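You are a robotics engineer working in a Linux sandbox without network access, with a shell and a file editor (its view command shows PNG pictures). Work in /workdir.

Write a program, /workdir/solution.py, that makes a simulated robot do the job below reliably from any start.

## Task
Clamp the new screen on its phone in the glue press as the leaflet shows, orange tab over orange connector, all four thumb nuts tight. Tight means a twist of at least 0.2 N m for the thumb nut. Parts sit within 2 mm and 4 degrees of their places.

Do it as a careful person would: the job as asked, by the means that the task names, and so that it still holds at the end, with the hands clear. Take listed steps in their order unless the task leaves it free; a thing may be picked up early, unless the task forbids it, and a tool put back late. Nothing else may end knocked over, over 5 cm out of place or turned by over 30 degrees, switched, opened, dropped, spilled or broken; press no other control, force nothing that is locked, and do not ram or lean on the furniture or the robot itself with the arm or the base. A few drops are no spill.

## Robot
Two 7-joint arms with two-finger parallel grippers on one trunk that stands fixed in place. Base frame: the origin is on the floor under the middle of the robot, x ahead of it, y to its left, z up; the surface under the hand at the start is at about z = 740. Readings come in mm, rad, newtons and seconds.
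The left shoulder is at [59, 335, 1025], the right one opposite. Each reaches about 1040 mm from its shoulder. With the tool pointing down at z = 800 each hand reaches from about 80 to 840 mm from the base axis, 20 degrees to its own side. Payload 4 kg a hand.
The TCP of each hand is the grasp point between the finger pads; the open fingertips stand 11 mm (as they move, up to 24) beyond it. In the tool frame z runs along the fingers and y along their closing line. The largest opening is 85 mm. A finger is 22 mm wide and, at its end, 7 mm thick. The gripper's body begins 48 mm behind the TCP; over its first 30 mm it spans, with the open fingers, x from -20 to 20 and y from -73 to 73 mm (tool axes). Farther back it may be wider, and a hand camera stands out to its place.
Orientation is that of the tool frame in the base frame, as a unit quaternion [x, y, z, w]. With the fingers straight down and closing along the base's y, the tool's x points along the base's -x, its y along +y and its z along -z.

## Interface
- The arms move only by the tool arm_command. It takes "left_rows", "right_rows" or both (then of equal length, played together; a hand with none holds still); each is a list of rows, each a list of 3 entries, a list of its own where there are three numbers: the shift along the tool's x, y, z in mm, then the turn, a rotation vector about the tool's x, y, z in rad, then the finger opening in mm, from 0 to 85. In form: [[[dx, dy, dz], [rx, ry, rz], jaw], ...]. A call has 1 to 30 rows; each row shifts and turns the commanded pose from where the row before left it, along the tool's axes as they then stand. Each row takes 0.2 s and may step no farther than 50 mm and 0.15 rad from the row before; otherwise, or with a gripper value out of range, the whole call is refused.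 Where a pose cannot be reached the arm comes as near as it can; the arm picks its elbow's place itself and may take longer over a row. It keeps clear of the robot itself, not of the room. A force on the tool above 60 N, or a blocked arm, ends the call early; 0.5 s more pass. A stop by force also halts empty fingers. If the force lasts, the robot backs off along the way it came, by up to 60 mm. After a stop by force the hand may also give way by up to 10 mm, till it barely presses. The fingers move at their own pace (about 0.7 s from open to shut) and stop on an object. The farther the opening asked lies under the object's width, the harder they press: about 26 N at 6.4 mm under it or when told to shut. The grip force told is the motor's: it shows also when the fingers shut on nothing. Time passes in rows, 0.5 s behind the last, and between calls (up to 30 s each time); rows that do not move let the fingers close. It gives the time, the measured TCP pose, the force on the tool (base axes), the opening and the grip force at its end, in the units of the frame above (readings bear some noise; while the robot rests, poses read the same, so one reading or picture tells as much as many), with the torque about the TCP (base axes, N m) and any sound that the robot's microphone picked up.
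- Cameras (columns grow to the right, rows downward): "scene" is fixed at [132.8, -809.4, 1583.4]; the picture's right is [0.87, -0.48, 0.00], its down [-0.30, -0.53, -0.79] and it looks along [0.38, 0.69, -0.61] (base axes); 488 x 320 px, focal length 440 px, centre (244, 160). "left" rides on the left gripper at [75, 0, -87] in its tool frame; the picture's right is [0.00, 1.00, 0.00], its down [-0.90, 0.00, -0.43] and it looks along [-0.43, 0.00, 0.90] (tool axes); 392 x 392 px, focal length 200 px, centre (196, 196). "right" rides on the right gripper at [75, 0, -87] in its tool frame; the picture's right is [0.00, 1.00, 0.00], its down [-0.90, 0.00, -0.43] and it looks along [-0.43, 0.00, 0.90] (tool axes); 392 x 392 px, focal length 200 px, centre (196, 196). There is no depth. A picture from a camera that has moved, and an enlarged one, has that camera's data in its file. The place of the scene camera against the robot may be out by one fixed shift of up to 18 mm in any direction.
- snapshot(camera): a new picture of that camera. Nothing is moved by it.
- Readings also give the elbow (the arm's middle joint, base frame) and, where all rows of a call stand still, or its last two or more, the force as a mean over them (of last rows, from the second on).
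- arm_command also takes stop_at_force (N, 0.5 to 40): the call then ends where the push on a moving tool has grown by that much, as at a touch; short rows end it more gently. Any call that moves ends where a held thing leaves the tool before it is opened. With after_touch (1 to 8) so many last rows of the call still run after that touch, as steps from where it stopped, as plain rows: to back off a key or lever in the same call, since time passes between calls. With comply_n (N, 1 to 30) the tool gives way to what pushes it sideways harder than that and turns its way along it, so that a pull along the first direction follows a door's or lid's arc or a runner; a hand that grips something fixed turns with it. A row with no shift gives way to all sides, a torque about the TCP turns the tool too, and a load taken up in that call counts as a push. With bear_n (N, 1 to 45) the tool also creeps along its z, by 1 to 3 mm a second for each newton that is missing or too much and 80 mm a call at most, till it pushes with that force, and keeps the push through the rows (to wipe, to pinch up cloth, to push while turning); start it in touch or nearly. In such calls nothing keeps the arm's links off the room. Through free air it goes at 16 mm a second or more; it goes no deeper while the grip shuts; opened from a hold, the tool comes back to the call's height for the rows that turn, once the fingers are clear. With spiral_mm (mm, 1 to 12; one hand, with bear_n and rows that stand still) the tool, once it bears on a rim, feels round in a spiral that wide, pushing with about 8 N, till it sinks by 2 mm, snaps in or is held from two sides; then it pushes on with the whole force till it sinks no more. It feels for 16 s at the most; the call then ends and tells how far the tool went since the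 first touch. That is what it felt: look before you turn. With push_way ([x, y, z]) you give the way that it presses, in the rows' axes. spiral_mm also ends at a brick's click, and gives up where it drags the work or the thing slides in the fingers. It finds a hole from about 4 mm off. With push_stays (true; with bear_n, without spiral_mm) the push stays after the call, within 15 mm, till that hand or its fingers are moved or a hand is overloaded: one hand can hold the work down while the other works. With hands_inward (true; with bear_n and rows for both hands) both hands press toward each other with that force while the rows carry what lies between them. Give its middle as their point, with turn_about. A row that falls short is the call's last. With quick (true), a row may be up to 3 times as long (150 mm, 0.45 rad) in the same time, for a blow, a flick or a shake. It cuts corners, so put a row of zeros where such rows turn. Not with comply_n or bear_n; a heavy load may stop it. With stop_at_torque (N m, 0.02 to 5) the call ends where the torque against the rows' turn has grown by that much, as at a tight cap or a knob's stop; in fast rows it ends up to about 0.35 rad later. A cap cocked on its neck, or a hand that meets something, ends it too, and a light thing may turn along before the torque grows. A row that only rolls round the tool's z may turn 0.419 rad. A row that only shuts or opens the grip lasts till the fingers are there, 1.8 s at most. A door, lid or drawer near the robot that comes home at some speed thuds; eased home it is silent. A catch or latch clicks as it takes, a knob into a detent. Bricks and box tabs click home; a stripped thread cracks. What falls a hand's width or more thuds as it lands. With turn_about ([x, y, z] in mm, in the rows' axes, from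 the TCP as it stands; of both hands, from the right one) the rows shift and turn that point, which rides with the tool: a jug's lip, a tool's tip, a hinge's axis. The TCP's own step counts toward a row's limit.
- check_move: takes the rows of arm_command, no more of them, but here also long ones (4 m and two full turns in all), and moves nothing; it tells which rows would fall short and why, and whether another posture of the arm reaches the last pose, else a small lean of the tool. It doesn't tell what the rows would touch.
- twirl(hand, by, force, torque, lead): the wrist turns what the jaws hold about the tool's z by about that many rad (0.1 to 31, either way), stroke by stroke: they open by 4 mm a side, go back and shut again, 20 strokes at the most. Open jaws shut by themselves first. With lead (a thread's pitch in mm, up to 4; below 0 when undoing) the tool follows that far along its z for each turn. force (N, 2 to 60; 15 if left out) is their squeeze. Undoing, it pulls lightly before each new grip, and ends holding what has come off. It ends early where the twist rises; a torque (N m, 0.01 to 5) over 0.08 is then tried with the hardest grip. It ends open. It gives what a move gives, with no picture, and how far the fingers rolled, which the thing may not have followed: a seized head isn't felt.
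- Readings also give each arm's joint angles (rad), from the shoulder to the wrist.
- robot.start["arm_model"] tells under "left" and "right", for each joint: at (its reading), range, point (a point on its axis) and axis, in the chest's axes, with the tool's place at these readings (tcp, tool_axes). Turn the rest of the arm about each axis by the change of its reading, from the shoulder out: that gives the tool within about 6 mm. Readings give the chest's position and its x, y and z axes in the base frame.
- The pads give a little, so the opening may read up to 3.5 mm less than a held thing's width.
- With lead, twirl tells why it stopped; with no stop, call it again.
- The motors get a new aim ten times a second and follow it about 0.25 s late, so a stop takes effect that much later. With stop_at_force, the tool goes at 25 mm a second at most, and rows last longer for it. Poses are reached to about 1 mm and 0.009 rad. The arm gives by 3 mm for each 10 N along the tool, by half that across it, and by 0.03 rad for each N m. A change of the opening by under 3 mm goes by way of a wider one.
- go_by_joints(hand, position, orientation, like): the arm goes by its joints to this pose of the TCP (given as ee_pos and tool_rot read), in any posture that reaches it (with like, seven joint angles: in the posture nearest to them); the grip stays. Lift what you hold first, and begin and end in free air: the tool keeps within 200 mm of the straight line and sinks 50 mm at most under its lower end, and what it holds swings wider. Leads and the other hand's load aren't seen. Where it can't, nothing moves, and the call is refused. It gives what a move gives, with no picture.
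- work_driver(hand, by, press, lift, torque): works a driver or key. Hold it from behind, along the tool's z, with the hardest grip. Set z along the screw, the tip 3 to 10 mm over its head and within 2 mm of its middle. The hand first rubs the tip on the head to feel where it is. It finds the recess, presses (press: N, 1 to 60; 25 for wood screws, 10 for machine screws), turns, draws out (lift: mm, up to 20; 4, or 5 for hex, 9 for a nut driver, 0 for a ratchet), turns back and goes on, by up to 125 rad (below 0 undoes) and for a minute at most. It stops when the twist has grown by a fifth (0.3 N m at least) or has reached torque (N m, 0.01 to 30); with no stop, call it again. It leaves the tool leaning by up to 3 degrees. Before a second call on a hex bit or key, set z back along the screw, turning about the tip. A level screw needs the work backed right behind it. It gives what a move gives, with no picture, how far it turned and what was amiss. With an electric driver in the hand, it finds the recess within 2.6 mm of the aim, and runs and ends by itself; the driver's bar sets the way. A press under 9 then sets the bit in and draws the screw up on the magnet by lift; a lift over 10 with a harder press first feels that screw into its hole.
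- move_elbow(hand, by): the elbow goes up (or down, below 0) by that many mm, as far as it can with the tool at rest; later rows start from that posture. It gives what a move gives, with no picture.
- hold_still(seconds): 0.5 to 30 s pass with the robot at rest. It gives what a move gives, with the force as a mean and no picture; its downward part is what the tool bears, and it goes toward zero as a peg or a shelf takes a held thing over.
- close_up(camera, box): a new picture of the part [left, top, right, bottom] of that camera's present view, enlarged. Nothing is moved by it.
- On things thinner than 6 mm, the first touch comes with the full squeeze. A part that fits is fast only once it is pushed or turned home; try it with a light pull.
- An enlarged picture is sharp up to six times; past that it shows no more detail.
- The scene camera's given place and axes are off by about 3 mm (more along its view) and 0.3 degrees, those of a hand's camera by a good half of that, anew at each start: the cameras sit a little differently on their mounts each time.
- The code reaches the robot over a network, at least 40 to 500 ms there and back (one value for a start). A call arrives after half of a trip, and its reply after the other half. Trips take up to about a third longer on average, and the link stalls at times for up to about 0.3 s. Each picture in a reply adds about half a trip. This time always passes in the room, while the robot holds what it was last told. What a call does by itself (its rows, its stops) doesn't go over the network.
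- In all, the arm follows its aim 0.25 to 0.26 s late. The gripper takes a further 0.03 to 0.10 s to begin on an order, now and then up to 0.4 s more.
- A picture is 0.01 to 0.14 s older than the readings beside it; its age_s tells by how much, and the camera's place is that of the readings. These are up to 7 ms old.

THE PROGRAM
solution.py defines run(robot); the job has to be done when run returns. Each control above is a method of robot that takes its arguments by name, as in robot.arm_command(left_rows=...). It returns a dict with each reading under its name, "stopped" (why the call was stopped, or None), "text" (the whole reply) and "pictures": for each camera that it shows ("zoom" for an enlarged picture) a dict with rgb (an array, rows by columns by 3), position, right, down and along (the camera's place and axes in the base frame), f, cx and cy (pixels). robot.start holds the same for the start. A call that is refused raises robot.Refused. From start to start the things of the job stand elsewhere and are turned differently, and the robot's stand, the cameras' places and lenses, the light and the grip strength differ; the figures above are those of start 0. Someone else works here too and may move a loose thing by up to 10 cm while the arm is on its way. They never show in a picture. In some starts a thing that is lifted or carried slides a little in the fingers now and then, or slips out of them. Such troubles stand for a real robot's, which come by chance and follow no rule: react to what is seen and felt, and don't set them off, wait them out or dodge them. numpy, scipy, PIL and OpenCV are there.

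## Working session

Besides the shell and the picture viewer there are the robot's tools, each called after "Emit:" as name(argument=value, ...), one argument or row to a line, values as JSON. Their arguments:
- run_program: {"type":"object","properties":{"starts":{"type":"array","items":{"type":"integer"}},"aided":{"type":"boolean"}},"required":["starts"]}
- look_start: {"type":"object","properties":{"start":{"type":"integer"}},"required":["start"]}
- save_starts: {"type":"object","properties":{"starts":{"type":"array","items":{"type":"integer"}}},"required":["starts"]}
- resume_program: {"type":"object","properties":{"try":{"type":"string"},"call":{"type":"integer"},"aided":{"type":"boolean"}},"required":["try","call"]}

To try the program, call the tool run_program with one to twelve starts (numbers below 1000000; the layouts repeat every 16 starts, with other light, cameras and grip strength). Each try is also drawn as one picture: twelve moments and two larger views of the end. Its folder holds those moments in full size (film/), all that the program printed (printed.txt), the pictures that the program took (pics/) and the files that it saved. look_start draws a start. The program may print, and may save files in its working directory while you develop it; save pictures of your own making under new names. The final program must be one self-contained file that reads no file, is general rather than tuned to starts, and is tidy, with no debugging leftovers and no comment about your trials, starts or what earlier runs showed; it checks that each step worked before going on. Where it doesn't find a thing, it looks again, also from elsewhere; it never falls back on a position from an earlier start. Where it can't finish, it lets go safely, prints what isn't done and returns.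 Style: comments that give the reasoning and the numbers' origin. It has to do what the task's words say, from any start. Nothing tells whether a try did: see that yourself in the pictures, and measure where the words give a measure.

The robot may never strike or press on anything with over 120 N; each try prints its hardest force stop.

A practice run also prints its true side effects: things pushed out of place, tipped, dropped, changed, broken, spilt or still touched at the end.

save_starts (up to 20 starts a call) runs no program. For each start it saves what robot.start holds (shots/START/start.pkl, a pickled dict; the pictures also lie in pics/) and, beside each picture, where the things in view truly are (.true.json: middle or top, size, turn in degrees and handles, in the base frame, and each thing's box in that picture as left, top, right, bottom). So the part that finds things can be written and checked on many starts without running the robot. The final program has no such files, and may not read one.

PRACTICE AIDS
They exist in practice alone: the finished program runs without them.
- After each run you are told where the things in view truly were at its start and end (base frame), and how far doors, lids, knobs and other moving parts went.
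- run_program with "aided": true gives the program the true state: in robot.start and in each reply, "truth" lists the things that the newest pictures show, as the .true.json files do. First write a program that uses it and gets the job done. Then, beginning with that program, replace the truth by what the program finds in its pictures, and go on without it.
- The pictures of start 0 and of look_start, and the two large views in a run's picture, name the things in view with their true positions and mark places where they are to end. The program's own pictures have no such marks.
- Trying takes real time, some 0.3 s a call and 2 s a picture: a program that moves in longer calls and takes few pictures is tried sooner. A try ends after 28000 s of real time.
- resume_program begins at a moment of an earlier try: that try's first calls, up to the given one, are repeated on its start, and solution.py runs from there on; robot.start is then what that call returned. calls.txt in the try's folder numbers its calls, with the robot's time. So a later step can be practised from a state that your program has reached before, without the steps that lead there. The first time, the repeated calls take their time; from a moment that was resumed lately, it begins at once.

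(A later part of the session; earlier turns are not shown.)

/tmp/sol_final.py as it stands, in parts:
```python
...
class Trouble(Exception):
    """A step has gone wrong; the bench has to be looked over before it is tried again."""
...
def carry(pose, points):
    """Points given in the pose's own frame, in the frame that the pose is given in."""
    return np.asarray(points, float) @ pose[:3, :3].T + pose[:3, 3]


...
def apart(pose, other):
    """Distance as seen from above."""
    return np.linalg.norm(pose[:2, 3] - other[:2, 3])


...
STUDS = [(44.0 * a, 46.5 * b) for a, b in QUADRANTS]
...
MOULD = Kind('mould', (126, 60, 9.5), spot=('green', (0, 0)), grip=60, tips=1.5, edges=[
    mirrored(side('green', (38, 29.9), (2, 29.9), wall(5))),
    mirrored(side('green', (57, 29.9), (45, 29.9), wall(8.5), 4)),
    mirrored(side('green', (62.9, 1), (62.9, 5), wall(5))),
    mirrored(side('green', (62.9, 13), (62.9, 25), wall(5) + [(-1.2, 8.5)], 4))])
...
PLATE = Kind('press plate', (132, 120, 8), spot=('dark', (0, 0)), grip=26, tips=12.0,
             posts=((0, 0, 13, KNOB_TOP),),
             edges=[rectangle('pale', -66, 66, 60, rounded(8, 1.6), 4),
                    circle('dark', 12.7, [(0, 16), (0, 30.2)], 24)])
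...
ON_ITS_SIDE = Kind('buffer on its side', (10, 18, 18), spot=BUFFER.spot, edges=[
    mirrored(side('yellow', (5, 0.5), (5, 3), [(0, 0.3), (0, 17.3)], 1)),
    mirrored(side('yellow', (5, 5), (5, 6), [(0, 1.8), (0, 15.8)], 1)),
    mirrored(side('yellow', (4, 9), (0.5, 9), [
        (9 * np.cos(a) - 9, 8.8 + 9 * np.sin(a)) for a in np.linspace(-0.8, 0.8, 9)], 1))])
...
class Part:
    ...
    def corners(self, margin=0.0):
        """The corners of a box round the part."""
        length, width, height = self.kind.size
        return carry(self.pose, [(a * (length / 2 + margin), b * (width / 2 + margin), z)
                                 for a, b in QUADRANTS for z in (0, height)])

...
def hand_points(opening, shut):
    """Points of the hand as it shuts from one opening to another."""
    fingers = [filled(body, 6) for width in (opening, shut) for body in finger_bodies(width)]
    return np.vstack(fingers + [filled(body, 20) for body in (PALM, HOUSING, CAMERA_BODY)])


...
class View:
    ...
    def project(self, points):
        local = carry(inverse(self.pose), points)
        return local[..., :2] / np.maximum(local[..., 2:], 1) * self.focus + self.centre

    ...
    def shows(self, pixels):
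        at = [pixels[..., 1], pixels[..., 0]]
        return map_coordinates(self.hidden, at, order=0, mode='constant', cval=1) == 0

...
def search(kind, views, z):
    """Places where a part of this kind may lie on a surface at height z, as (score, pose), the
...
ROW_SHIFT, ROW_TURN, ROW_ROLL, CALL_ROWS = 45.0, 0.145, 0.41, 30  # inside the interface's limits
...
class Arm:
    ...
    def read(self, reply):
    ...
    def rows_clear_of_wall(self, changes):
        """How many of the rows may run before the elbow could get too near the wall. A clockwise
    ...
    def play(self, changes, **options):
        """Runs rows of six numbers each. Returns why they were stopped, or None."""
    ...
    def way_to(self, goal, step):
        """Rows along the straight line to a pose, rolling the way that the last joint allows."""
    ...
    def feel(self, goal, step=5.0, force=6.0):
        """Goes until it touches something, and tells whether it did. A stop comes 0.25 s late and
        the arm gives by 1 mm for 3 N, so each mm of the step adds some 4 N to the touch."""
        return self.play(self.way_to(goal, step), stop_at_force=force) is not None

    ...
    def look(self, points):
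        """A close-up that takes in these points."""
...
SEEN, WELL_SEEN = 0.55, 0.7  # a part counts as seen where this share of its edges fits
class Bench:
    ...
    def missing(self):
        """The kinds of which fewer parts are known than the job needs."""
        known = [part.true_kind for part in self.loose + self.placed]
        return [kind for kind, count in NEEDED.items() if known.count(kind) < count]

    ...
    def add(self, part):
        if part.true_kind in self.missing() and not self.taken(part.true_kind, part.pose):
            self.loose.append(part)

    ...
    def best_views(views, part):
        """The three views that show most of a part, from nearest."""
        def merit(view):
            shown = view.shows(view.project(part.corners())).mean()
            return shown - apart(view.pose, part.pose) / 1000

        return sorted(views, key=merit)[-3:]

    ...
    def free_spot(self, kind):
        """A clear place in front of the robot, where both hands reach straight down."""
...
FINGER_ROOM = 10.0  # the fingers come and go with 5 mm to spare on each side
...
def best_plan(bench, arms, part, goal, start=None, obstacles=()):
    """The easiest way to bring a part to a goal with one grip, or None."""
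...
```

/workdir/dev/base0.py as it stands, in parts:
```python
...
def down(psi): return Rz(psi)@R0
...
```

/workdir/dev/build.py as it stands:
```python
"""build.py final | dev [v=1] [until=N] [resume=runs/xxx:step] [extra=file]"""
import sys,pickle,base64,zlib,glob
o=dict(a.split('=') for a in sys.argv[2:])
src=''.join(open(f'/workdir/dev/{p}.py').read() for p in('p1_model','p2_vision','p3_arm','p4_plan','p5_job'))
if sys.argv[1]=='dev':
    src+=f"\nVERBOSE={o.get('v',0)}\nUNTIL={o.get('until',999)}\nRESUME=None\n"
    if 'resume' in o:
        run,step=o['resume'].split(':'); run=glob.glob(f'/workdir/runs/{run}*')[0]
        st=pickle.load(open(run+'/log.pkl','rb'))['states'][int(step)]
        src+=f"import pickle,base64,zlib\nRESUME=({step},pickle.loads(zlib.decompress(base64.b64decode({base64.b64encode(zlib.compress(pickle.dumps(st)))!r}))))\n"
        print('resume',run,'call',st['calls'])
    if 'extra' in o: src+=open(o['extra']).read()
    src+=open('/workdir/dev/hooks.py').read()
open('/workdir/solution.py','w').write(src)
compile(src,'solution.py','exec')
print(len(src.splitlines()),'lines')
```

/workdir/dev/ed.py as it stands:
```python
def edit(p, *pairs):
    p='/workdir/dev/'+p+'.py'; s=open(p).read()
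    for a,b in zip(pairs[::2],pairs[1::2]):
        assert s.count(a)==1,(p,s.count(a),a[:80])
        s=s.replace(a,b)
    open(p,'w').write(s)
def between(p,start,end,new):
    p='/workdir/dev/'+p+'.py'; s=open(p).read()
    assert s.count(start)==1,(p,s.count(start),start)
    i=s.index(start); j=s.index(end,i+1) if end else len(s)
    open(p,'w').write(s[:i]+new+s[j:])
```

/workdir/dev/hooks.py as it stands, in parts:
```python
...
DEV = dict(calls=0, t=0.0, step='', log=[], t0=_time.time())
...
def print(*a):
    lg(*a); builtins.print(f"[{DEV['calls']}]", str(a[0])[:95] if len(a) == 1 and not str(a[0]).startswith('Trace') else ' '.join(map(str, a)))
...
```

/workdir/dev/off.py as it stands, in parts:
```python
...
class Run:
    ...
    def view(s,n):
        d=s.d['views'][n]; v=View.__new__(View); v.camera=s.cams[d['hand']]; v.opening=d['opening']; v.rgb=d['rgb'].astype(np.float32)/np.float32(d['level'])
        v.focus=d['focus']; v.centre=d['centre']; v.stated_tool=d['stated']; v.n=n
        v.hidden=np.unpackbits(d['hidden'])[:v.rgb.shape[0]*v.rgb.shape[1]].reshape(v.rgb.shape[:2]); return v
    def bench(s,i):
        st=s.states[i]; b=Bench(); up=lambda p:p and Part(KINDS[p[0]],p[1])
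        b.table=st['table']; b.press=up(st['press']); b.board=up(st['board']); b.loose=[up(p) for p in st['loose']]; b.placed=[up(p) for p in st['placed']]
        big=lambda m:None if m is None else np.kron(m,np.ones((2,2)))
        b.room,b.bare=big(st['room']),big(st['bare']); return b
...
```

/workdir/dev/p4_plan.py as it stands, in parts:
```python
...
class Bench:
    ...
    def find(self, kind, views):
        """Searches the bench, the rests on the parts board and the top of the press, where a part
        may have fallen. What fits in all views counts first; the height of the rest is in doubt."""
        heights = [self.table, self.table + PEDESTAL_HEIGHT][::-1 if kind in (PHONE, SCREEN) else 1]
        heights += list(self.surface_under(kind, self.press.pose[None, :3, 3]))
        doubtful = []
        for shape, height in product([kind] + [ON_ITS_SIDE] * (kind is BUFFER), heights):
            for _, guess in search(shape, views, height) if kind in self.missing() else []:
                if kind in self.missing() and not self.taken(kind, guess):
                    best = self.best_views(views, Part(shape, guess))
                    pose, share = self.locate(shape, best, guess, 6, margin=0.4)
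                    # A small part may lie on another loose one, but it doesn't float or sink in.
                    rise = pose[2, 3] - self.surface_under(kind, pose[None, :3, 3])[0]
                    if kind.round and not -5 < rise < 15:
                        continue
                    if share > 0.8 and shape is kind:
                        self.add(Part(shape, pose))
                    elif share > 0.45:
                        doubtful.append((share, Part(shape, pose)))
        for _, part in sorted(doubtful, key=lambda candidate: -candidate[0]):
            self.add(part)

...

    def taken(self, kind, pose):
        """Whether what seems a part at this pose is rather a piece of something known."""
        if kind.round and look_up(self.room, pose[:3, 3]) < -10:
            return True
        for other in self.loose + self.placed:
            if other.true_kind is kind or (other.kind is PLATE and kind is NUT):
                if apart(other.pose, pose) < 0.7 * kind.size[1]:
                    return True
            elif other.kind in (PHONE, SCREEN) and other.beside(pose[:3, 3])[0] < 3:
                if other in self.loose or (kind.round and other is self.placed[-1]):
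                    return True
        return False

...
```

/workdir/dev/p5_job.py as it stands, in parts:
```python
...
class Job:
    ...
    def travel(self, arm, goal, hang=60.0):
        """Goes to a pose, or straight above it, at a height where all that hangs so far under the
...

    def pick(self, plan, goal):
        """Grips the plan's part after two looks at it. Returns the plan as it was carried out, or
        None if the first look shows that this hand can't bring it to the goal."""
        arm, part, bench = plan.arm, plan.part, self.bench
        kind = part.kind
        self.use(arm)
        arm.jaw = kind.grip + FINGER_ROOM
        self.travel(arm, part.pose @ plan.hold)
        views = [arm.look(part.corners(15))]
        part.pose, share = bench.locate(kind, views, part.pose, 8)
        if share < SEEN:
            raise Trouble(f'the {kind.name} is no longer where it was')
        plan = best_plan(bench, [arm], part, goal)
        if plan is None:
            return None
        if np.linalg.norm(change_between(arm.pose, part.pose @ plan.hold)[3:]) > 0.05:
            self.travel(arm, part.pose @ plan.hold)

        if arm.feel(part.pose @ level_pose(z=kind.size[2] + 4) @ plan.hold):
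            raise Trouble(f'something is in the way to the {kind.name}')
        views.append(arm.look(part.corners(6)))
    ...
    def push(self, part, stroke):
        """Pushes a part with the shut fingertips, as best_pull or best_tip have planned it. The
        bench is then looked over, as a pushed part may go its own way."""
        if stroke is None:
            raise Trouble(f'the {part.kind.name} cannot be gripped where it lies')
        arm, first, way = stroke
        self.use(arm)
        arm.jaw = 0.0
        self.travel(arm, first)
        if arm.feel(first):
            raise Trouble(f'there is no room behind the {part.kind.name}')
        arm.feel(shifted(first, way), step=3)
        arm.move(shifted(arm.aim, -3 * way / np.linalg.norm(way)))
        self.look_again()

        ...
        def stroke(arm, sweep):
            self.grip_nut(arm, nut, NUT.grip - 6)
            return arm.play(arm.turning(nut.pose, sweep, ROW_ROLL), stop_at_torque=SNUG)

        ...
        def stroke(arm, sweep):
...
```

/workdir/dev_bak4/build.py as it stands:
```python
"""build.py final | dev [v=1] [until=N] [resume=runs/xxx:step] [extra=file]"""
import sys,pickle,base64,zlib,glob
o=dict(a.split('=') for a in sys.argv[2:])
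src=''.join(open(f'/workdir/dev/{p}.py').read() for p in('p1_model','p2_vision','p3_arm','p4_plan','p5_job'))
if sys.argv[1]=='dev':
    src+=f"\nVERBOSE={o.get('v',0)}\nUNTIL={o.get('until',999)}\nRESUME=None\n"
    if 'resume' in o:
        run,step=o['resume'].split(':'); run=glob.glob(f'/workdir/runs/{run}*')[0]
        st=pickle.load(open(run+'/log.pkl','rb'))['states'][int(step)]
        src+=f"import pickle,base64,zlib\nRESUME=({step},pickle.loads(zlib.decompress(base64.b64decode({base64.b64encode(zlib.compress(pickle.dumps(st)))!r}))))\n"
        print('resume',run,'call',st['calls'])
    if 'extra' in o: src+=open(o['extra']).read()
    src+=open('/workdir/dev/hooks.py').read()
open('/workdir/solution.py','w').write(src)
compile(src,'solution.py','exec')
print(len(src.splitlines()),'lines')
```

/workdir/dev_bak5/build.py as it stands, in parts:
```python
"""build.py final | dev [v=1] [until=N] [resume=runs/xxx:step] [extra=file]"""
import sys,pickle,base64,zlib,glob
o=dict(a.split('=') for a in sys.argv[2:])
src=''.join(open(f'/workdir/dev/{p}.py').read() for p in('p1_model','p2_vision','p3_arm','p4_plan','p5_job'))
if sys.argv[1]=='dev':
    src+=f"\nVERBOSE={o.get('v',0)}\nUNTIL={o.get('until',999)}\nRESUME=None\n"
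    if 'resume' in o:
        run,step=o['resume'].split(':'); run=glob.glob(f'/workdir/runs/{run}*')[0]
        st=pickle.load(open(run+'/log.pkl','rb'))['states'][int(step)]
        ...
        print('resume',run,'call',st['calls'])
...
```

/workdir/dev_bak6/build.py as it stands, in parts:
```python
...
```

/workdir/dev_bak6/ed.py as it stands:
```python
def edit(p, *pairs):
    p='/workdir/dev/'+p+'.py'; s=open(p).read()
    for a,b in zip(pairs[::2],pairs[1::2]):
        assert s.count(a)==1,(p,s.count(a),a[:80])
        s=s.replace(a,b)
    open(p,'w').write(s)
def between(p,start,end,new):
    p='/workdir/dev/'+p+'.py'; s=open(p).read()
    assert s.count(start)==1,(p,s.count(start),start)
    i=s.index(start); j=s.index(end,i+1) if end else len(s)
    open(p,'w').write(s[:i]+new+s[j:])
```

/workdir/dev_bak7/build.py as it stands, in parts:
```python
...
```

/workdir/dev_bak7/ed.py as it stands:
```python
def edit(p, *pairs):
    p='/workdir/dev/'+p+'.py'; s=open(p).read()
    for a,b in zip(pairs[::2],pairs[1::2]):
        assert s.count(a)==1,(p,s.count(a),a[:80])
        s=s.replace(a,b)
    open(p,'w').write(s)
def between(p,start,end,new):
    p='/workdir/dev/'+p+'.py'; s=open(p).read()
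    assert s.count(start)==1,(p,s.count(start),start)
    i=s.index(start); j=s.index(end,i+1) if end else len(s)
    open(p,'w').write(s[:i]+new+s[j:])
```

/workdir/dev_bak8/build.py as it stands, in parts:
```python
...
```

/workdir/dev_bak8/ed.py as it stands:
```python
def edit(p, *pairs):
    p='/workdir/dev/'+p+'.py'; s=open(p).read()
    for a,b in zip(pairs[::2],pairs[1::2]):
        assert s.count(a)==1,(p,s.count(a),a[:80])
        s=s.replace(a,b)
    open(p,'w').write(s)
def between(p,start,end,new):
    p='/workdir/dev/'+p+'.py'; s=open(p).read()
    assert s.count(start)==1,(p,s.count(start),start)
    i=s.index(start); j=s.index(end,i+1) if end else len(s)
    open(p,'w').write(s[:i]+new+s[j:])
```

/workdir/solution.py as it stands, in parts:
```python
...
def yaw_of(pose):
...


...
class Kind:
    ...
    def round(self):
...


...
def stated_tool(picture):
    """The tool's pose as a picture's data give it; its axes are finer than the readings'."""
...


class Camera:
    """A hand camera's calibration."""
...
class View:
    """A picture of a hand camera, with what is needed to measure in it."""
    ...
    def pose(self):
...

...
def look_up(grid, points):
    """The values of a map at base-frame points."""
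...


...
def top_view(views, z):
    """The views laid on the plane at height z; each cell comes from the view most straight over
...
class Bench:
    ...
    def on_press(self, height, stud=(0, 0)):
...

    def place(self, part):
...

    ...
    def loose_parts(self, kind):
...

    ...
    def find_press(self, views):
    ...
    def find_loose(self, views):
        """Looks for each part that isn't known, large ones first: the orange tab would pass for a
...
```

View /workdir/pics/s123.png

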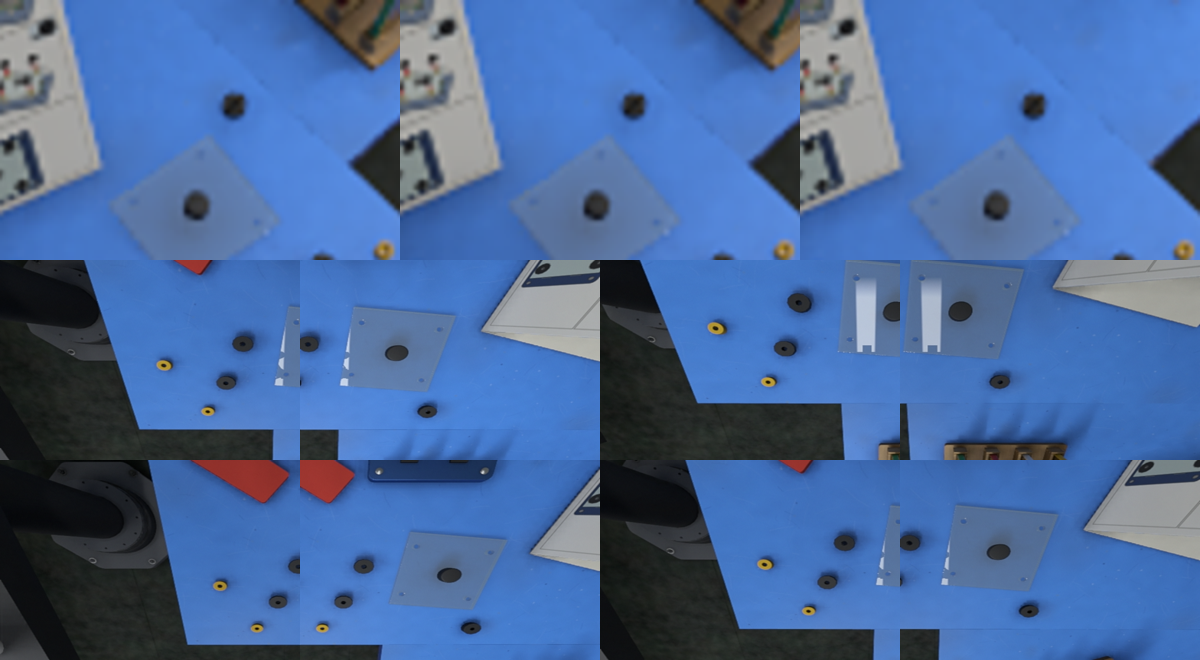

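```bash
cd /workdir; cat > dev/rp.py <<'E'
"""Replay of the search on the pictures of a run that has no log."""
import sys,json,importlib.util,numpy as np
from PIL import Image
np.set_printoptions(precision=1,suppress=True,linewidth=200)
def load(path='/workdir/solution.py'):
    sp=importlib.util.spec_from_file_location('S',path); S=importlib.util.module_from_spec(sp); sys.modules['S']=S; sp.loader.exec_module(S); return S
def pic(run,name):
    j=json.load(open(f'/workdir/runs/{run}/pics/{name}.json')); j['rgb']=np.array(Image.open(f'/workdir/runs/{run}/pics/{name}.png').convert('RGB')); return j
def views(S,run,ns,hands,opening=60):
    out=[]
    for n,h in zip(ns,hands):
        p0=pic(run,'000_'+{'l':'left','r':'right'}[h]); cam=S.Camera(p0,S.stated_tool(p0))
        out.append(S.View(pic(run,f'{n:03d}_zoom'),cam,opening))
    return out
def show(S,b):
    for p in b.parts: print('  ',p.kind.name,p.pose[:3,3],round(np.degrees(S.yaw_of(p.pose))),np.degrees(p.pose[:2,2]))
E
cat runs/031_start123/pics/085_zoom.json | head -c 600; echo; python3 - <<'E'
import sys; sys.path.insert(0,'/workdir/dev')
from rp import *
S=load('/workdir/dev/final_030.py'); run='031_start123'
v1=views(S,run,(4,5,7,8,12,13),'llllrr'); b=S.Bench(); b.find_press(v1); b.find_loose(v1)
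m=b.loose_parts(S.MOULD)[0]; m.pose=b.on_press(0); b.place(m)
_l=S.Bench.locate
def locate(self,kind,vs,guess,reach,margin=0.08):
    p,s=_l(self,kind,vs,guess,reach,margin)
    if kind is S.PHONE: print('locate',guess[:3,3],p[:3,3],round(np.degrees(S.yaw_of(p))),np.degrees(p[:2,2]),round(s,2),'room',S.look_up(self.room,p[:3,3]))
    return p,s
S.Bench.locate=locate
for ns,h in (((77,78,80,81,85,86),'llllrr'),((103,104,108,109,111,112),'rrllll')):
    b.loose=[]; b.find_loose(views(S,run,ns,h)); print([ (p.kind.name,p.pose[:3,3]) for p in b.loose if not p.kind.round])
import cv2
rgb=S.top_view(v1,740); im=(np.clip(rgb*200,0,255)).astype(np.uint8); im[b.room<0,0]=255
im2=(np.clip(S.top_view(views(S,run,(77,78,80,81,85,86),'llllrr'),740)*200,0,255)).astype(np.uint8)
Image.fromarray(np.hstack([im[::-1,::-1],im2[::-1,::-1]])).resize((1344,456)).save('/workdir/pics/map123.png')
E
```

```text
{"position": [635.9, -239.5, 1126.8], "right": [1.0, 0.0013, -0.0004], "down": [0.0013, -0.9024, 0.431], "along": [0.0002, -0.431, -0.9024], "f": 356.5, "cx": 349.2, "cy": 349.2, "age_s": 0.053}
locate [617.8 184.8 752.7] [618.6 184.2 749.1] -86 [-0.3  3.5] 0.7 room 243.39899
locate [590.3 112.4 752.7] [587.7 113.  756.2] 142 [-5.7  4.3] 0.17 room 219.49512
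locate [629.2  94.7 752.7] [629.2  92.1 757.5] 99 [-0.  0.] 0.25 room 207.10892
locate [665.4 123.8 752.7] [665.7 121.9 754.7] 160 [2.9 8.2] 0.14 room 180.36887
locate [ 791.  -441.   752.7] [ 792.1 -442.9  740. ] -30 [0. 0.] 0.16 room -15.28
locate [487.8 288.4 752.7] [489.8 290.  752.7] -78 [0. 0.] 0.26 room 186.30225
locate [616.9 187.8 740. ] [618.6 184.3 749.2] -86 [-0.3  3.3] 0.7 room 243.39899
locate [588.6 115.9 740. ] [589.4 116.2 756.5] 144 [-6.4  4.5] 0.18 room 221.693
locate [ 835.5 -516.5  740. ] [ 840.9 -515.7  740. ] 92 [0. 0.] 0.81 room -50.615036
[('phone', array([ 840.9, -515.7,  740. ])), ('screen', array([491.1, 292.9, 752.7])), ('pressure pad', array([486.7, -16.7, 743.6])), ('press plate', array([ 665.8, -181.5,  744.8])), ('buffer on its side', array([555.5, 137.4, 744.8]))]
locate [618.1 184.7 752.7] [617.3 184.8 749.1] -84 [-0.4  3.4] 0.7 room 245.43541
locate [585.2 113.5 752.7] [587.2 112.5 756.3] 141 [-8.9  0.6] 0.27 room 218.54012
locate [666.6 123.7 752.7] [668.1 124.  754.5] 164 [ 0.8 12.4] 0.16 room 178.99957
locate [497.3 290.  752.7] [498.7 291.3 752.7] -90 [ 0. -0.] 0.24 room 189.07587
locate [630.4  93.1 752.7] [627.4  92.6 757.5] 98 [-0.  0.] 0.29 room 209.14534
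locate [688.5   4.2 752.7] [688.1   3.7 752.1] -5 [ 8.7 -0.2] 0.13 room 124.978775
locate [621.1 186.2 740. ] [617.3 184.8 749. ] -84 [-0.3  3.3] 0.7 room 245.43541
locate [584.9 111.6 740. ] [585.9 109.8 756. ] 138 [-8.   1.3] 0.28 room 216.34222
locate [670.5 123.2 740. ] [667.7 122.6 754.3] 162 [2.8 9.4] 0.16 room 178.58528
locate [634.6  91.8 740. ] [627.4  92.6 757.5] 98 [-0.  0.] 0.29 room 209.14534
locate [484.6 291.2 740. ] [488.1 289.7 752.7] -77 [ 0. -0.] 0.26 room 185.47366
locate [697.   -9.8 740. ] [698.4  -7.5 750.3] 8 [ 9.9 -0.4] 0.14 room 112.14945
locate [616.6 184.7 757.5] [617.3 184.8 749.1] -84 [-0.4  3.4] 0.7 room 245.43541
locate [583.7 113.5 757.5] [586.9 113.1 756.2] 142 [-8.5  0.5] 0.28 room 218.54012
locate [664.4 123.2 757.5] [663.6 122.9 754.7] 161 [-0. 13.] 0.13 room 182.40529
locate [488.4 287.8 757.5] [488.2 289.7 752.7] -77 [ 0. -0.] 0.25 room 185.47366
locate [627.5  93.5 757.5] [627.4  92.6 757.5] 98 [-0.  0.] 0.29 room 209.14534
locate [687.    6.  757.5] [687.4   4.9 751.9] -3 [8.7 0. ] 0.14 room 126.06018
[('phone', array([617.3, 184.8, 749.1])), ('screen', array([492.4, 293.6, 752.7])), ('pressure pad', array([486.4, -14.8, 747.7])), ('press plate', array([ 665.4, -181. ,  744.9]))]
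```

View /workdir/pics/map123.png

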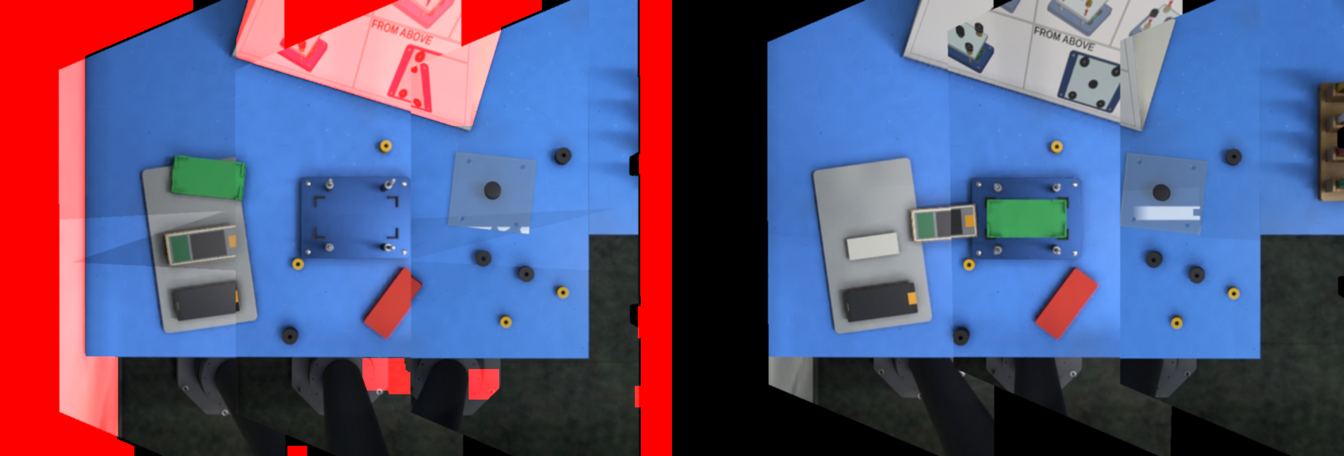

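```bash
cd /workdir; cat dev/off.py | head -50; python3 - <<'E'
import sys,glob,os; sys.path.insert(0,'/workdir/dev')
import numpy as np
from off import *
E
```

```text
# offline access to a run's views and states
import sys,pickle,time,glob; sys.path.insert(0,'/workdir'); sys.path.insert(0,'/workdir/dev')
exec(''.join(open(f'/workdir/dev/{p}.py').read() for p in('p1_model','p2_vision','p3_arm','p4_plan','p5_job')))
from PIL import Image
from mont import mont
np.set_printoptions(precision=2,suppress=True,linewidth=170)
KINDS={k.name:k for k in (PRESS,BOARD,ON_ITS_SIDE,*NEEDED)}
def show(p): return f'{p[:3,3]} yaw {np.degrees(yaw_of(p)):.2f} tilt {np.degrees(p[:2,2])}'
class Run:
    def __init__(s,name):
        s.dir=glob.glob(f'/workdir/runs/{name}*')[0]; s.d=pickle.load(open(s.dir+'/log.pkl','rb')); s.log=s.d['log']; s.states=s.d['states']
        s.cams={}
        for h,c in s.d['cams'].items():
            s.cams[h]=Camera.__new__(Camera); vars(s.cams[h]).update(c)
    def view(s,n):
        d=s.d['views'][n]; v=View.__new__(View); v.camera=s.cams[d['hand']]; v.opening=d['opening']; v.rgb=d['rgb'].astype(np.float32)/np.float32(d['level'])
        v.focus=d['focus']; v.centre=d['centre']; v.stated_tool=d['stated']; v.n=n
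        v.hidden=np.unpackbits(d['hidden'])[:v.rgb.shape[0]*v.rgb.shape[1]].reshape(v.rgb.shape[:2]); return v
    def bench(s,i):
        st=s.states[i]; b=Bench(); up=lambda p:p and Part(KINDS[p[0]],p[1])
        b.table=st['table']; b.press=up(st['press']); b.board=up(st['board']); b.loose=[up(p) for p in st['loose']]; b.placed=[up(p) for p in st['placed']]
        big=lambda m:None if m is None else np.kron(m,np.ones((2,2)))
        b.room,b.bare=big(st['room']),big(st['bare']); return b
    def last_fit(s,n): return [l for l in s.log if l['views'][-1]==n][-1]
def overlay(view,kind=None,pose=None,k=1,gamma=.8):
    im=(255*np.clip(view.rgb*view.camera.level/255,0,1)**gamma).astype(np.uint8)
    im[view.hidden>0]=(im[view.hidden>0]*.8+[40,0,40]).astype(np.uint8)
    im=cv2.resize(im,None,fx=k,fy=k,interpolation=cv2.INTER_CUBIC)
    for e in (kind.edges if kind else []):
        s=sight(e,view,pose,.9)
        for u,m in zip(s.pixels,s.misses(pose)): cv2.circle(im,tuple(int(x) for x in np.round((u+.5)*k-.5)),1,(0,255,0) if abs(m)<.25 else (255,0,0),-1)
    cv2.putText(im,str(view.n),(4,14),0,.5,(255,255,0),1)
    return Image.fromarray(im)
def sheet(run,ns,cols=3,k=1,out='/workdir/pics/m1.png'):
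    ims=[]
    for n in ns:
        l=run.last_fit(n); ims.append(overlay(run.view(n),KINDS[l['kind']],l['pose'],k))
    mont(ims,out,cols,1)
if __name__=='__main__' and len(sys.argv)>3 and sys.argv[1]=='sheet':
    sheet(Run(sys.argv[2]),[int(a) for a in sys.argv[5:]],int(sys.argv[3]),float(sys.argv[4]))
```

```bash
cd /workdir; cat > /tmp/cov.py <<'E'
import sys,glob,os; sys.path.insert(0,'/workdir/dev')
from off import *
class R: pass
rb=R(); rb.start=pickle.load(open('/workdir/shots/1038/start.pkl','rb'))
arms=[Arm(rb,'left'),Arm(rb,'right')]
names=['028_start%d'%i for i in range(98,110)]+['017_start46','018_start47','017_start32','017_start33']
import re
for n in names:
    r=Run(n); b=r.bench(1)
    arms[0].wall=float(re.search(r'wall ([0-9.]+)',open(r.dir+'/log.txt').read())[1])
    vs=[r.view(k) for k in sorted(r.d['views'])[:6]]
    cov=min(np.any([v.shows(v.project(p.corners())) for v in b.best_views(vs,p)],0).mean() for p in b.loose)
    room=min(look_up(b.room,p.pose[:3,3]) for p in b.loose)
    t=[]
    for p in b.loose:
        goal=b.on_press(20,STUDS[2]) if p.kind.round else b.on_press(10)
        goal=b.on_press(40,STUDS[2]) if p.kind.round else b.on_press({MOULD:0,PLATE:24.4}.get(p.kind,10))
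        pl=best_plan(b,arms,p,goal) or best_plan(b,arms,p,b.free_spot(p.kind))
        if pl is None: t.append((np.nan,np.nan,p.kind.name)); continue
        pts=hand_points(p.kind.grip+FINGER_ROOM,p.kind.grip)
        t.append((look_up(b.room,carry(p.pose@pl.hold,pts)).min(),look_up(b.room,carry(pl.goal@pl.hold,pts)).min(),p.kind.name))
    print(n,int(n.split('start')[1])%16,'cover',cov,'room',room,'hand',min(t)[::2],'at goal',min(x[1] for x in t))
E
python3 /tmp/cov.py
```

```text
028_start98 2 cover 1.0 room 49.0 hand (np.float64(-21.0), 'pressure pad') at goal 88.0
028_start99 3 cover 1.0 room 48.0 hand (np.float64(1.0), 'rubber buffer') at goal 97.0
028_start100 4 cover 1.0 room 45.0 hand (np.float64(7.0), 'thumb nut') at goal 100.0
028_start101 5 cover 1.0 room 31.0 hand (np.float64(-3.0), 'rubber buffer') at goal 89.0
028_start102 6 cover 1.0 room 40.0 hand (np.float64(-18.0), 'thumb nut') at goal 100.0
028_start103 7 cover 1.0 room 72.0 hand (np.float64(-12.0), 'thumb nut') at goal 85.0
028_start104 8 cover 1.0 room 51.0 hand (np.float64(17.0), 'rubber buffer') at goal 100.0
028_start105 9 cover 1.0 room 63.0 hand (np.float64(6.0), 'pressure pad') at goal 100.0
028_start106 10 cover 1.0 room 44.0 hand (np.float64(4.0), 'rubber buffer') at goal 100.0
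028_start107 11 cover 1.0 room 43.0 hand (np.float64(5.0), 'rubber buffer') at goal 99.0
028_start108 12 cover 1.0 room 82.0 hand (np.float64(8.0), 'thumb nut') at goal 81.0
028_start109 13 cover 1.0 room 34.0 hand (np.float64(-4.0), 'rubber buffer') at goal 100.0
017_start46 14 cover 1.0 room 21.0 hand (np.float64(-7.0), 'rubber buffer') at goal 100.0
018_start47 15 cover 1.0 room 37.0 hand (np.float64(-17.0), 'rubber buffer') at goal 81.0
017_start32 0 cover 1.0 room 72.0 hand (np.float64(1.0), 'mould') at goal 59.0
017_start33 1 cover 1.0 room 86.0 hand (np.float64(26.0), 'rubber buffer') at goal 100.0
```

```bash
cd /workdir; python3 - <<'E'
import sys; sys.path.insert(0,'/workdir/dev')
from ed import *
edit('p4_plan',
'''                    pose, share = self.locate(shape, best, guess, 6, margin=0.4)
''',
'''                    pose, share = self.locate(shape, best, guess, 6, margin=0.4)
                    # A sliver of almost anything fits, so what is out of view counts as a miss.
                    corners = Part(shape, pose).corners()
                    share *= np.any([view.shows(view.project(corners)) for view in best], 0).mean()
''',
'''                    elif share > 0.45:
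                        doubtful''','''                    elif share > 0.45 and not self.amid_tall_things(pose):
                        doubtful''',
'''    def taken(self, kind, pose):
        """Whether what seems a part at this pose is rather a piece of something known."""
        if kind.round and look_up(self.room, pose[:3, 3]) < -10:
''',
'''    def amid_tall_things(self, pose):
        return self.room is not None and look_up(self.room, pose[:3, 3]) < -10

    def taken(self, kind, pose):
        """Whether what seems a part at this pose is rather a piece of something known."""
        if kind.round and self.amid_tall_things(pose):
''')
edit('p5_job',
'''    def pick(self, plan, goal):''',
'''    def make_sure_of(self, arm, part):
        """Finds a part anew from close above, before the hand goes down. Returns the view."""
        view = arm.look(part.corners(15))
        part.pose, share = self.bench.locate(part.kind, [view], part.pose, 8)
        if share < SEEN:
            raise Trouble(f'the {part.kind.name} is no longer where it was')
        return view

    def pick(self, plan, goal):''',
'''        views = [arm.look(part.corners(15))]
        part.pose, share = bench.locate(kind, views, part.pose, 8)
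        if share < SEEN:
            raise Trouble(f'the {kind.name} is no longer where it was')
        plan = best_plan''',
'''        views = [self.make_sure_of(arm, part)]
        plan = best_plan''',
'''        self.travel(arm, first)
        if arm.feel(first):''',
'''        self.travel(arm, first)
        if part.kind is not ON_ITS_SIDE:  # that has had its close look, and the fingers hide it now
            self.make_sure_of(arm, part)
        if arm.feel(first):''')
E
awk 'length>100{print FILENAME": "FNR}' dev/p*.py; python3 dev/build.py final; python3 - <<'E'
import sys; sys.path.insert(0,'/workdir/dev')
from rp import *
S=load(); run='031_start123'
v1=views(S,run,(4,5,7,8,12,13),'llllrr'); b=S.Bench(); b.find_press(v1); b.find_loose(v1); print(b.missing())
m=b.loose_parts(S.MOULD)[0]; m.pose=b.on_press(0); b.place(m)
for ns,h in (((77,78,80,81,85,86),'llllrr'),((103,104,108,109,111,112),'rrllll')):
    b.loose=[]; b.find_loose(views(S,run,ns,h)); print([ (p.kind.name[:8],p.pose[:3,3]) for p in b.loose],[k.name for k in b.missing()])
from PIL import Image
import glob
fs=sorted(glob.glob('runs/031_start127/pics/*_zoom.png'),key=lambda f:int(f.split('/')[-1].split('_')[0]))[-4:]
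W=Image.new('RGB',(800,200))
for i,f in enumerate(fs): W.paste(Image.open(f).convert('RGB').resize((200,200)),(200*i,0))
W.save('pics/nuts_127.png')
E
```

```text
2092 lines
[]
[('phone', array([618.6, 184.2, 749.1])), ('screen', array([491.1, 292.9, 752.7])), ('pressure', array([486.7, -16.7, 743.6])), ('press pl', array([ 665.8, -181.5,  744.8])), ('rubber b', array([742.3,  -0.5, 740. ])), ('rubber b', array([ 503.4, -295.4,  740. ])), ('rubber b', array([ 455.4, -202.8,  740. ])), ('buffer o', array([555.5, 137.4, 744.8])), ('thumb nu', array([ 725.1, -294.9,  740. ])), ('thumb nu', array([ 559.7, -166.4,  745. ])), ('thumb nu', array([ 534. , -235.4,  740. ])), ('thumb nu', array([433.8, 154.6, 740. ]))] []
[('phone', array([617.3, 184.8, 749.1])), ('screen', array([492.4, 293.6, 752.7])), ('pressure', array([486.4, -14.8, 747.7])), ('press pl', array([ 665.4, -181. ,  744.9])), ('rubber b', array([742.8,  -1.8, 740. ])), ('rubber b', array([550.8, 141.5, 740. ])), ('rubber b', array([ 504.7, -296.1,  740. ])), ('rubber b', array([ 456.5, -203.5,  740. ])), ('thumb nu', array([ 726.3, -295.7,  740. ])), ('thumb nu', array([ 560. , -166.6,  740. ])), ('thumb nu', array([ 535. , -236.2,  740. ])), ('thumb nu', array([434.2, 154.6, 740. ]))] []
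```

View /workdir/pics/nuts_127.png

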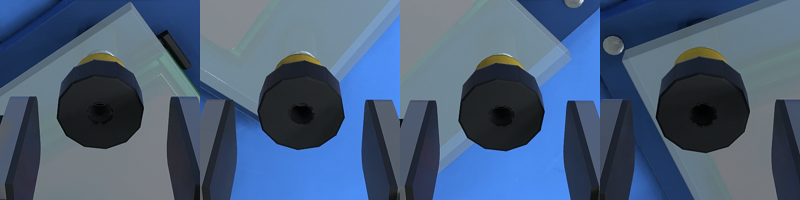

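```bash
cd /workdir; cat > /tmp/fp.py <<'E'
import sys,glob; sys.path.insert(0,'/workdir/dev')
from rp import *
S=load()
for run in sys.argv[1:]:
    ns=[]
    for f in sorted(glob.glob(f'/workdir/runs/{run}/pics/*_zoom.json'),key=lambda f:int(f.split('/')[-1].split('_')[0])):
        j=json.load(open(f))
        if j['position'][2]>1100: ns.append((int(f.split('/')[-1].split('_')[0]),'r' if j['position'][1]<-100 else 'l'))
    sv=[ns[i:i+6] for i in range(0,len(ns),6)]
    V=[views(S,run,*zip(*s)) for s in sv]
    b=S.Bench(); b.find_press(V[0]); b.find_loose(V[0]); known=list(b.loose); out=[]
    for k,vs in enumerate(V[:3]):
        for kind in (S.MOULD,S.PHONE,S.SCREEN,S.PAD,S.PLATE):
            for _,g in S.search(kind,vs,b.table):
                if S.look_up(b.room,g[:3,3])>40 or any(p.kind is kind and S.apart(p.pose,g)<100 for p in known): continue
                best=b.best_views(vs,S.Part(kind,g)); p,s=b.locate(kind,best,g,6,margin=0.4)
                c=np.any([v.shows(v.project(S.Part(kind,p).corners())) for v in best],0).mean()
                if s>0.4: out.append(f'{k}:{kind.name[-6:]} {p[:2,3]} s{s:.2f} c{c:.2f} room{S.look_up(b.room,p[:3,3]):.0f}'+(' PASSES' if s*c>0.8 or s*c>.45 and not b.amid_tall_things(p) else ''))
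    print(run[4:],len(V),[k.name for k in b.missing()],out,flush=True)
E
export OMP_NUM_THREADS=1 OPENBLAS_NUM_THREADS=1
(timeout 560 python3 /tmp/fp.py 030_start110 030_start111 030_start114 030_start115 030_start116 030_start118 030_start121 > /tmp/fp1.txt 2>&1 &) ; timeout 560 python3 /tmp/fp.py 031_start123 031_start127 031_start128 031_start129 031_start131 031_start132 031_start133 > /tmp/fp2.txt 2>&1; sleep 15; cat /tmp/fp1.txt /tmp/fp2.txt | cut -c1-600
```

```text
start110 2 [] ['1:phone [ 841.1 -513.9] s0.68 c0.50 room-52', '1:screen [ 790.7 -486.2] s0.44 c0.50 room-52', '1:screen [ 843.3 -518.9] s0.50 c0.50 room-52', '1: plate [921.7 158.5] s0.43 c1.00 room-58']
start111 2 [] ['0:screen [ 780.4 -405.9] s0.47 c0.50 room-14', '0: plate [921.2 154.3] s0.42 c0.75 room-64', '1:screen [ 778.5 -409.1] s0.51 c1.00 room-18', '1:screen [ 773.8 -485. ] s0.43 c0.50 room-86']
start114 2 [] ['0:screen [ 825.3 -404.7] s0.48 c0.50 room-21', '0:screen [ 776.1 -404.7] s0.52 c0.50 room-19', '0:screen [ 854.2 -436.1] s0.42 c0.25 room-49', '1:phone [ 883.4 -454.3] s0.43 c0.50 room-42', '1:screen [ 824.  -405.1] s0.42 c1.00 room-21', '1: plate [ 887.8 -481.4] s0.42 c0.50 room-61']
start115 2 [] ['0:screen [ 788.6 -410.6] s0.42 c0.50 room-20']
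start116 2 [] ['1:screen [ 825.8 -520.7] s0.44 c0.50 room-48']
start118 2 [] ['0: plate [876.2 223.9] s0.50 c0.75 room-58', '1:phone [ 838.5 -514.6] s0.55 c0.50 room-50', '1:screen [ 837.7 -519.8] s0.51 c0.50 room-50']
start123 4 [] ['1:phone [ 840.9 -515.7] s0.81 c0.50 room-51', '1:screen [ 792.2 -488.3] s0.46 c0.50 room-51', '1:screen [ 725.  -455.3] s0.42 c0.75 room-29']
start127 2 [] ['0:screen [ 777.2 -410. ] s0.58 c0.50 room-17', '0:screen [ 827.6 -410. ] s0.48 c0.50 room-18', '0: plate [922.  156.8] s0.42 c0.75 room-64', '1:screen [ 776.3 -409.7] s0.52 c1.00 room-17', '1:screen [ 826.4 -450.1] s0.43 c0.75 room-56']
start128 2 [] ['0:screen [ 778.1 -406.2] s0.47 c0.50 room-18', '0:screen [ 827.5 -406.2] s0.46 c0.50 room-21', '0:screen [ 849.4 -435.4] s0.49 c0.25 room-49', '1:screen [ 767.4 -421.4] s0.40 c0.75 room-36']
start129 2 [] []
start131 2 [] ['0:screen [ 725.2 -411.2] s0.57 c0.50 room-17', '1: plate [ 714.8 -474.9] s0.52 c0.50 room-77']
```

```bash
cd /workdir; python3 - <<'E'
import sys; sys.path.insert(0,'/workdir/dev')
from ed import *
edit('p4_plan',
'not self.amid_tall_things(pose):\n                        doubtful','not self.amid_tall_things(kind, pose):\n                        doubtful',
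'''    def amid_tall_things(self, pose):
        return self.room is not None and look_up(self.room, pose[:3, 3]) < -10
''','''    def amid_tall_things(self, kind, pose):
        """The map shows tall things too wide, so a small part may lie a little way in."""
        return self.room is not None and look_up(self.room, pose[:3, 3]) < -10 * kind.round
''',
'if kind.round and self.amid_tall_things(pose):','if kind.round and self.amid_tall_things(kind, pose):')
E
awk 'length>100{print FILENAME": "FNR}' dev/p*.py; cat dev/x9.py
```

```text
# ---- experiment: parts are let fall on their way, to exercise the recovery
X6 = dict(rng=None, seen={})
def _want(self, plan):
    if X6['rng'] is None: X6['rng'] = np.random.default_rng(int(abs(self.bench.press.pose[0, 3]) * 1000))
    key = DEV['step']; first = key not in X6['seen']; X6['seen'][key] = 1
    return first and X6['rng'].random() < X8P.get(plan.part.kind.name, 0)
_round = Job.go_round_studs
def go_round_studs(self, plan):
    _round(self, plan)
    if not _want(self, plan): return
    arm, kind, rng = plan.arm, plan.part.kind, X6['rng']
    goal = plan.goal @ plan.hold; height = self.bench.top + plan.hold[2, 3] + 14
    arm.rise(max(height - arm.pose[2, 3], 1))
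    goal = raised(goal, max(height - goal[2, 3], 0))
    rows = arm.way_to(goal, 5); d = apart(arm.pose, goal); short = rng.uniform(5, 55 if kind is SCREEN else 95)
    k = int(len(rows) * max(1 - short / d, 0)); t = arm.aim
    for c in rows[:k]: t = nudged(t, c)
    arm.move(t); arm.set_jaw(kind.grip + 8); self.carrying = None
    raise Trouble(f'DROP {apart(arm.pose, goal):.0f} short')
Job.go_round_studs = go_round_studs
_bring = Job.bring_over
def bring_over(self, plan, entry):
    arm, kind = plan.arm, plan.part.kind
    if not kind.round or not entry or not _want(self, plan): return _bring(self, plan, entry)
    rng = X6['rng']
    goal = plan.goal @ plan.hold; height = self.bench.top + plan.hold[2, 3] + 14
    arm.rise(max(height - arm.pose[2, 3], 1))
    goal = raised(goal, max(height - goal[2, 3], 0))
    rows = arm.way_to(goal, ROW_SHIFT)
    if arm.rows_clear_of_wall(rows) < len(rows): arm.raise_elbow(); rows = arm.way_to(goal, ROW_SHIFT)
    k = rng.integers(max(len(rows) - 2, 1)); arm.play(rows[:max(k - 8, 0)]); part = rows[max(k - 8, 0):k + 3]; k -= max(k - 8, 0)
    rep = self.robot.arm_command(**{arm.name + '_rows': [[c[:3].tolist(), c[3:].tolist(), arm.jaw if i < k else kind.grip + 6] for i, c in enumerate(part)]})
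    arm.read(rep); arm.aim = arm.pose; arm.jaw = kind.grip + 6
    self.carrying = None
    raise Trouble(f'DROP near {(arm.pose[:2, 3]-self.bench.press.pose[:2,3]).round()}')
Job.bring_over = bring_over
_again = Job.look_again
def look_again(self):
    _again(self)
    for p in self.bench.loose:
        if (tilt_of(p.pose) > 0.05 and not p.kind.round) or (p.kind is ON_ITS_SIDE and self.bench.layer(PLATE)) or p.pose[2, 3] > 760: print(f'  {p.kind.name[:12]} {(p.pose[:3,3]-self.bench.press.pose[:3,3]).round()} y{np.degrees(yaw_of(p.pose)):.0f} t{np.degrees(p.pose[2,:2]).round()}')
Job.look_again = look_again
_push = Job.push
def push(self, part, stroke):
    print(f'  push {part.kind.name[:6]} {(part.pose[:3,3]-self.bench.press.pose[:3,3]).round()} y{np.degrees(yaw_of(part.pose)):.0f} {stroke and stroke[2][:2].round()}')
    return _push(self, part, stroke)
Job.push = push
_attempt = Job.attempt
def attempt(self, name, step):
    n = [0]
    def counted():
        n[0] += 1
        if n[0] > 4: raise KeyError('given up')
        return step()
    return _attempt(self, name, counted)
Job.attempt = attempt
X8P = {'mould': 0.7, 'phone': 0.3, 'screen': 0.7, 'pressure pad': 0.5, 'rubber buffer': 0.6}
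```

```bash
cd /workdir; cat > dev/x10.py <<'E'

# ---- experiment: parts are let fall in motion, anywhere on their way, to exercise the recovery
XP = {'mould': 0.5, 'phone': 0.5, 'screen': 0.6, 'pressure pad': 0.5, 'press plate': 0.5, 'rubber buffer': 0.25, 'thumb nut': 0.5}
X = dict(rng=None, seen=set(), left=None)
_take = Job.take
def take(self, kind, goal):
    X['left'] = None
    plan = _take(self, kind, goal)
    if X['rng'] is None: X['rng'] = np.random.default_rng(int(abs(self.bench.press.pose[0, 3]) * 1000))
    if DEV['step'] not in X['seen'] and X['rng'].random() < XP.get(kind.name, 0):
        X['left'] = X['rng'].uniform(30, 70 + apart(plan.part.pose, goal))
    X['seen'].add(DEV['step'])
    return plan
Job.take = take
_move = Arm.move
def move(self, goal):
    job = DEV['job']
    if X['left'] is None or not job.carrying: return _move(self, goal)
    rows = self.way_to(goal, ROW_SHIFT)
    if self.rows_clear_of_wall(rows) < len(rows): return _move(self, goal)
    way = np.cumsum(np.linalg.norm(rows[:, :3], axis=1))
    if way[-1] < X['left']:
        X['left'] -= way[-1]; return _move(self, goal)
    kind = job.carrying.part.kind
    k = int(np.searchsorted(way, X['left'])); X['left'] = None
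    self.play(rows[:max(k - 8, 0)]); part = rows[max(k - 8, 0):k + 3]; k -= max(k - 8, 0)
    rep = self.robot.arm_command(**{self.name + '_rows': [[c[:3].tolist(), c[3:].tolist(), self.jaw if i < k else kind.grip + 6] for i, c in enumerate(part)]})
    self.read(rep); self.aim = self.pose; self.jaw = kind.grip + 6
    job.carrying = None
    raise Trouble(f'DROP {(self.pose[:2, 3]-job.bench.press.pose[:2,3]).round().astype(int)}')
Arm.move = move
_push = Job.push
def push(self, part, stroke):
    print(f'  push {part.kind.name[:6]} {(part.pose[:3,3]-self.bench.press.pose[:3,3]).round()} {stroke and stroke[2][:2].round()}')
    return _push(self, part, stroke)
Job.push = push
_attempt = Job.attempt
def attempt(self, name, step):
    n = [0]
    def counted():
        n[0] += 1
        if n[0] > 5: raise KeyError('given up')
        return step()
    return _attempt(self, name.split()[2], counted)
Job.attempt = attempt
E
python3 dev/build.py dev until=14 extra=dev/x10.py
```

```text
2252 lines
```

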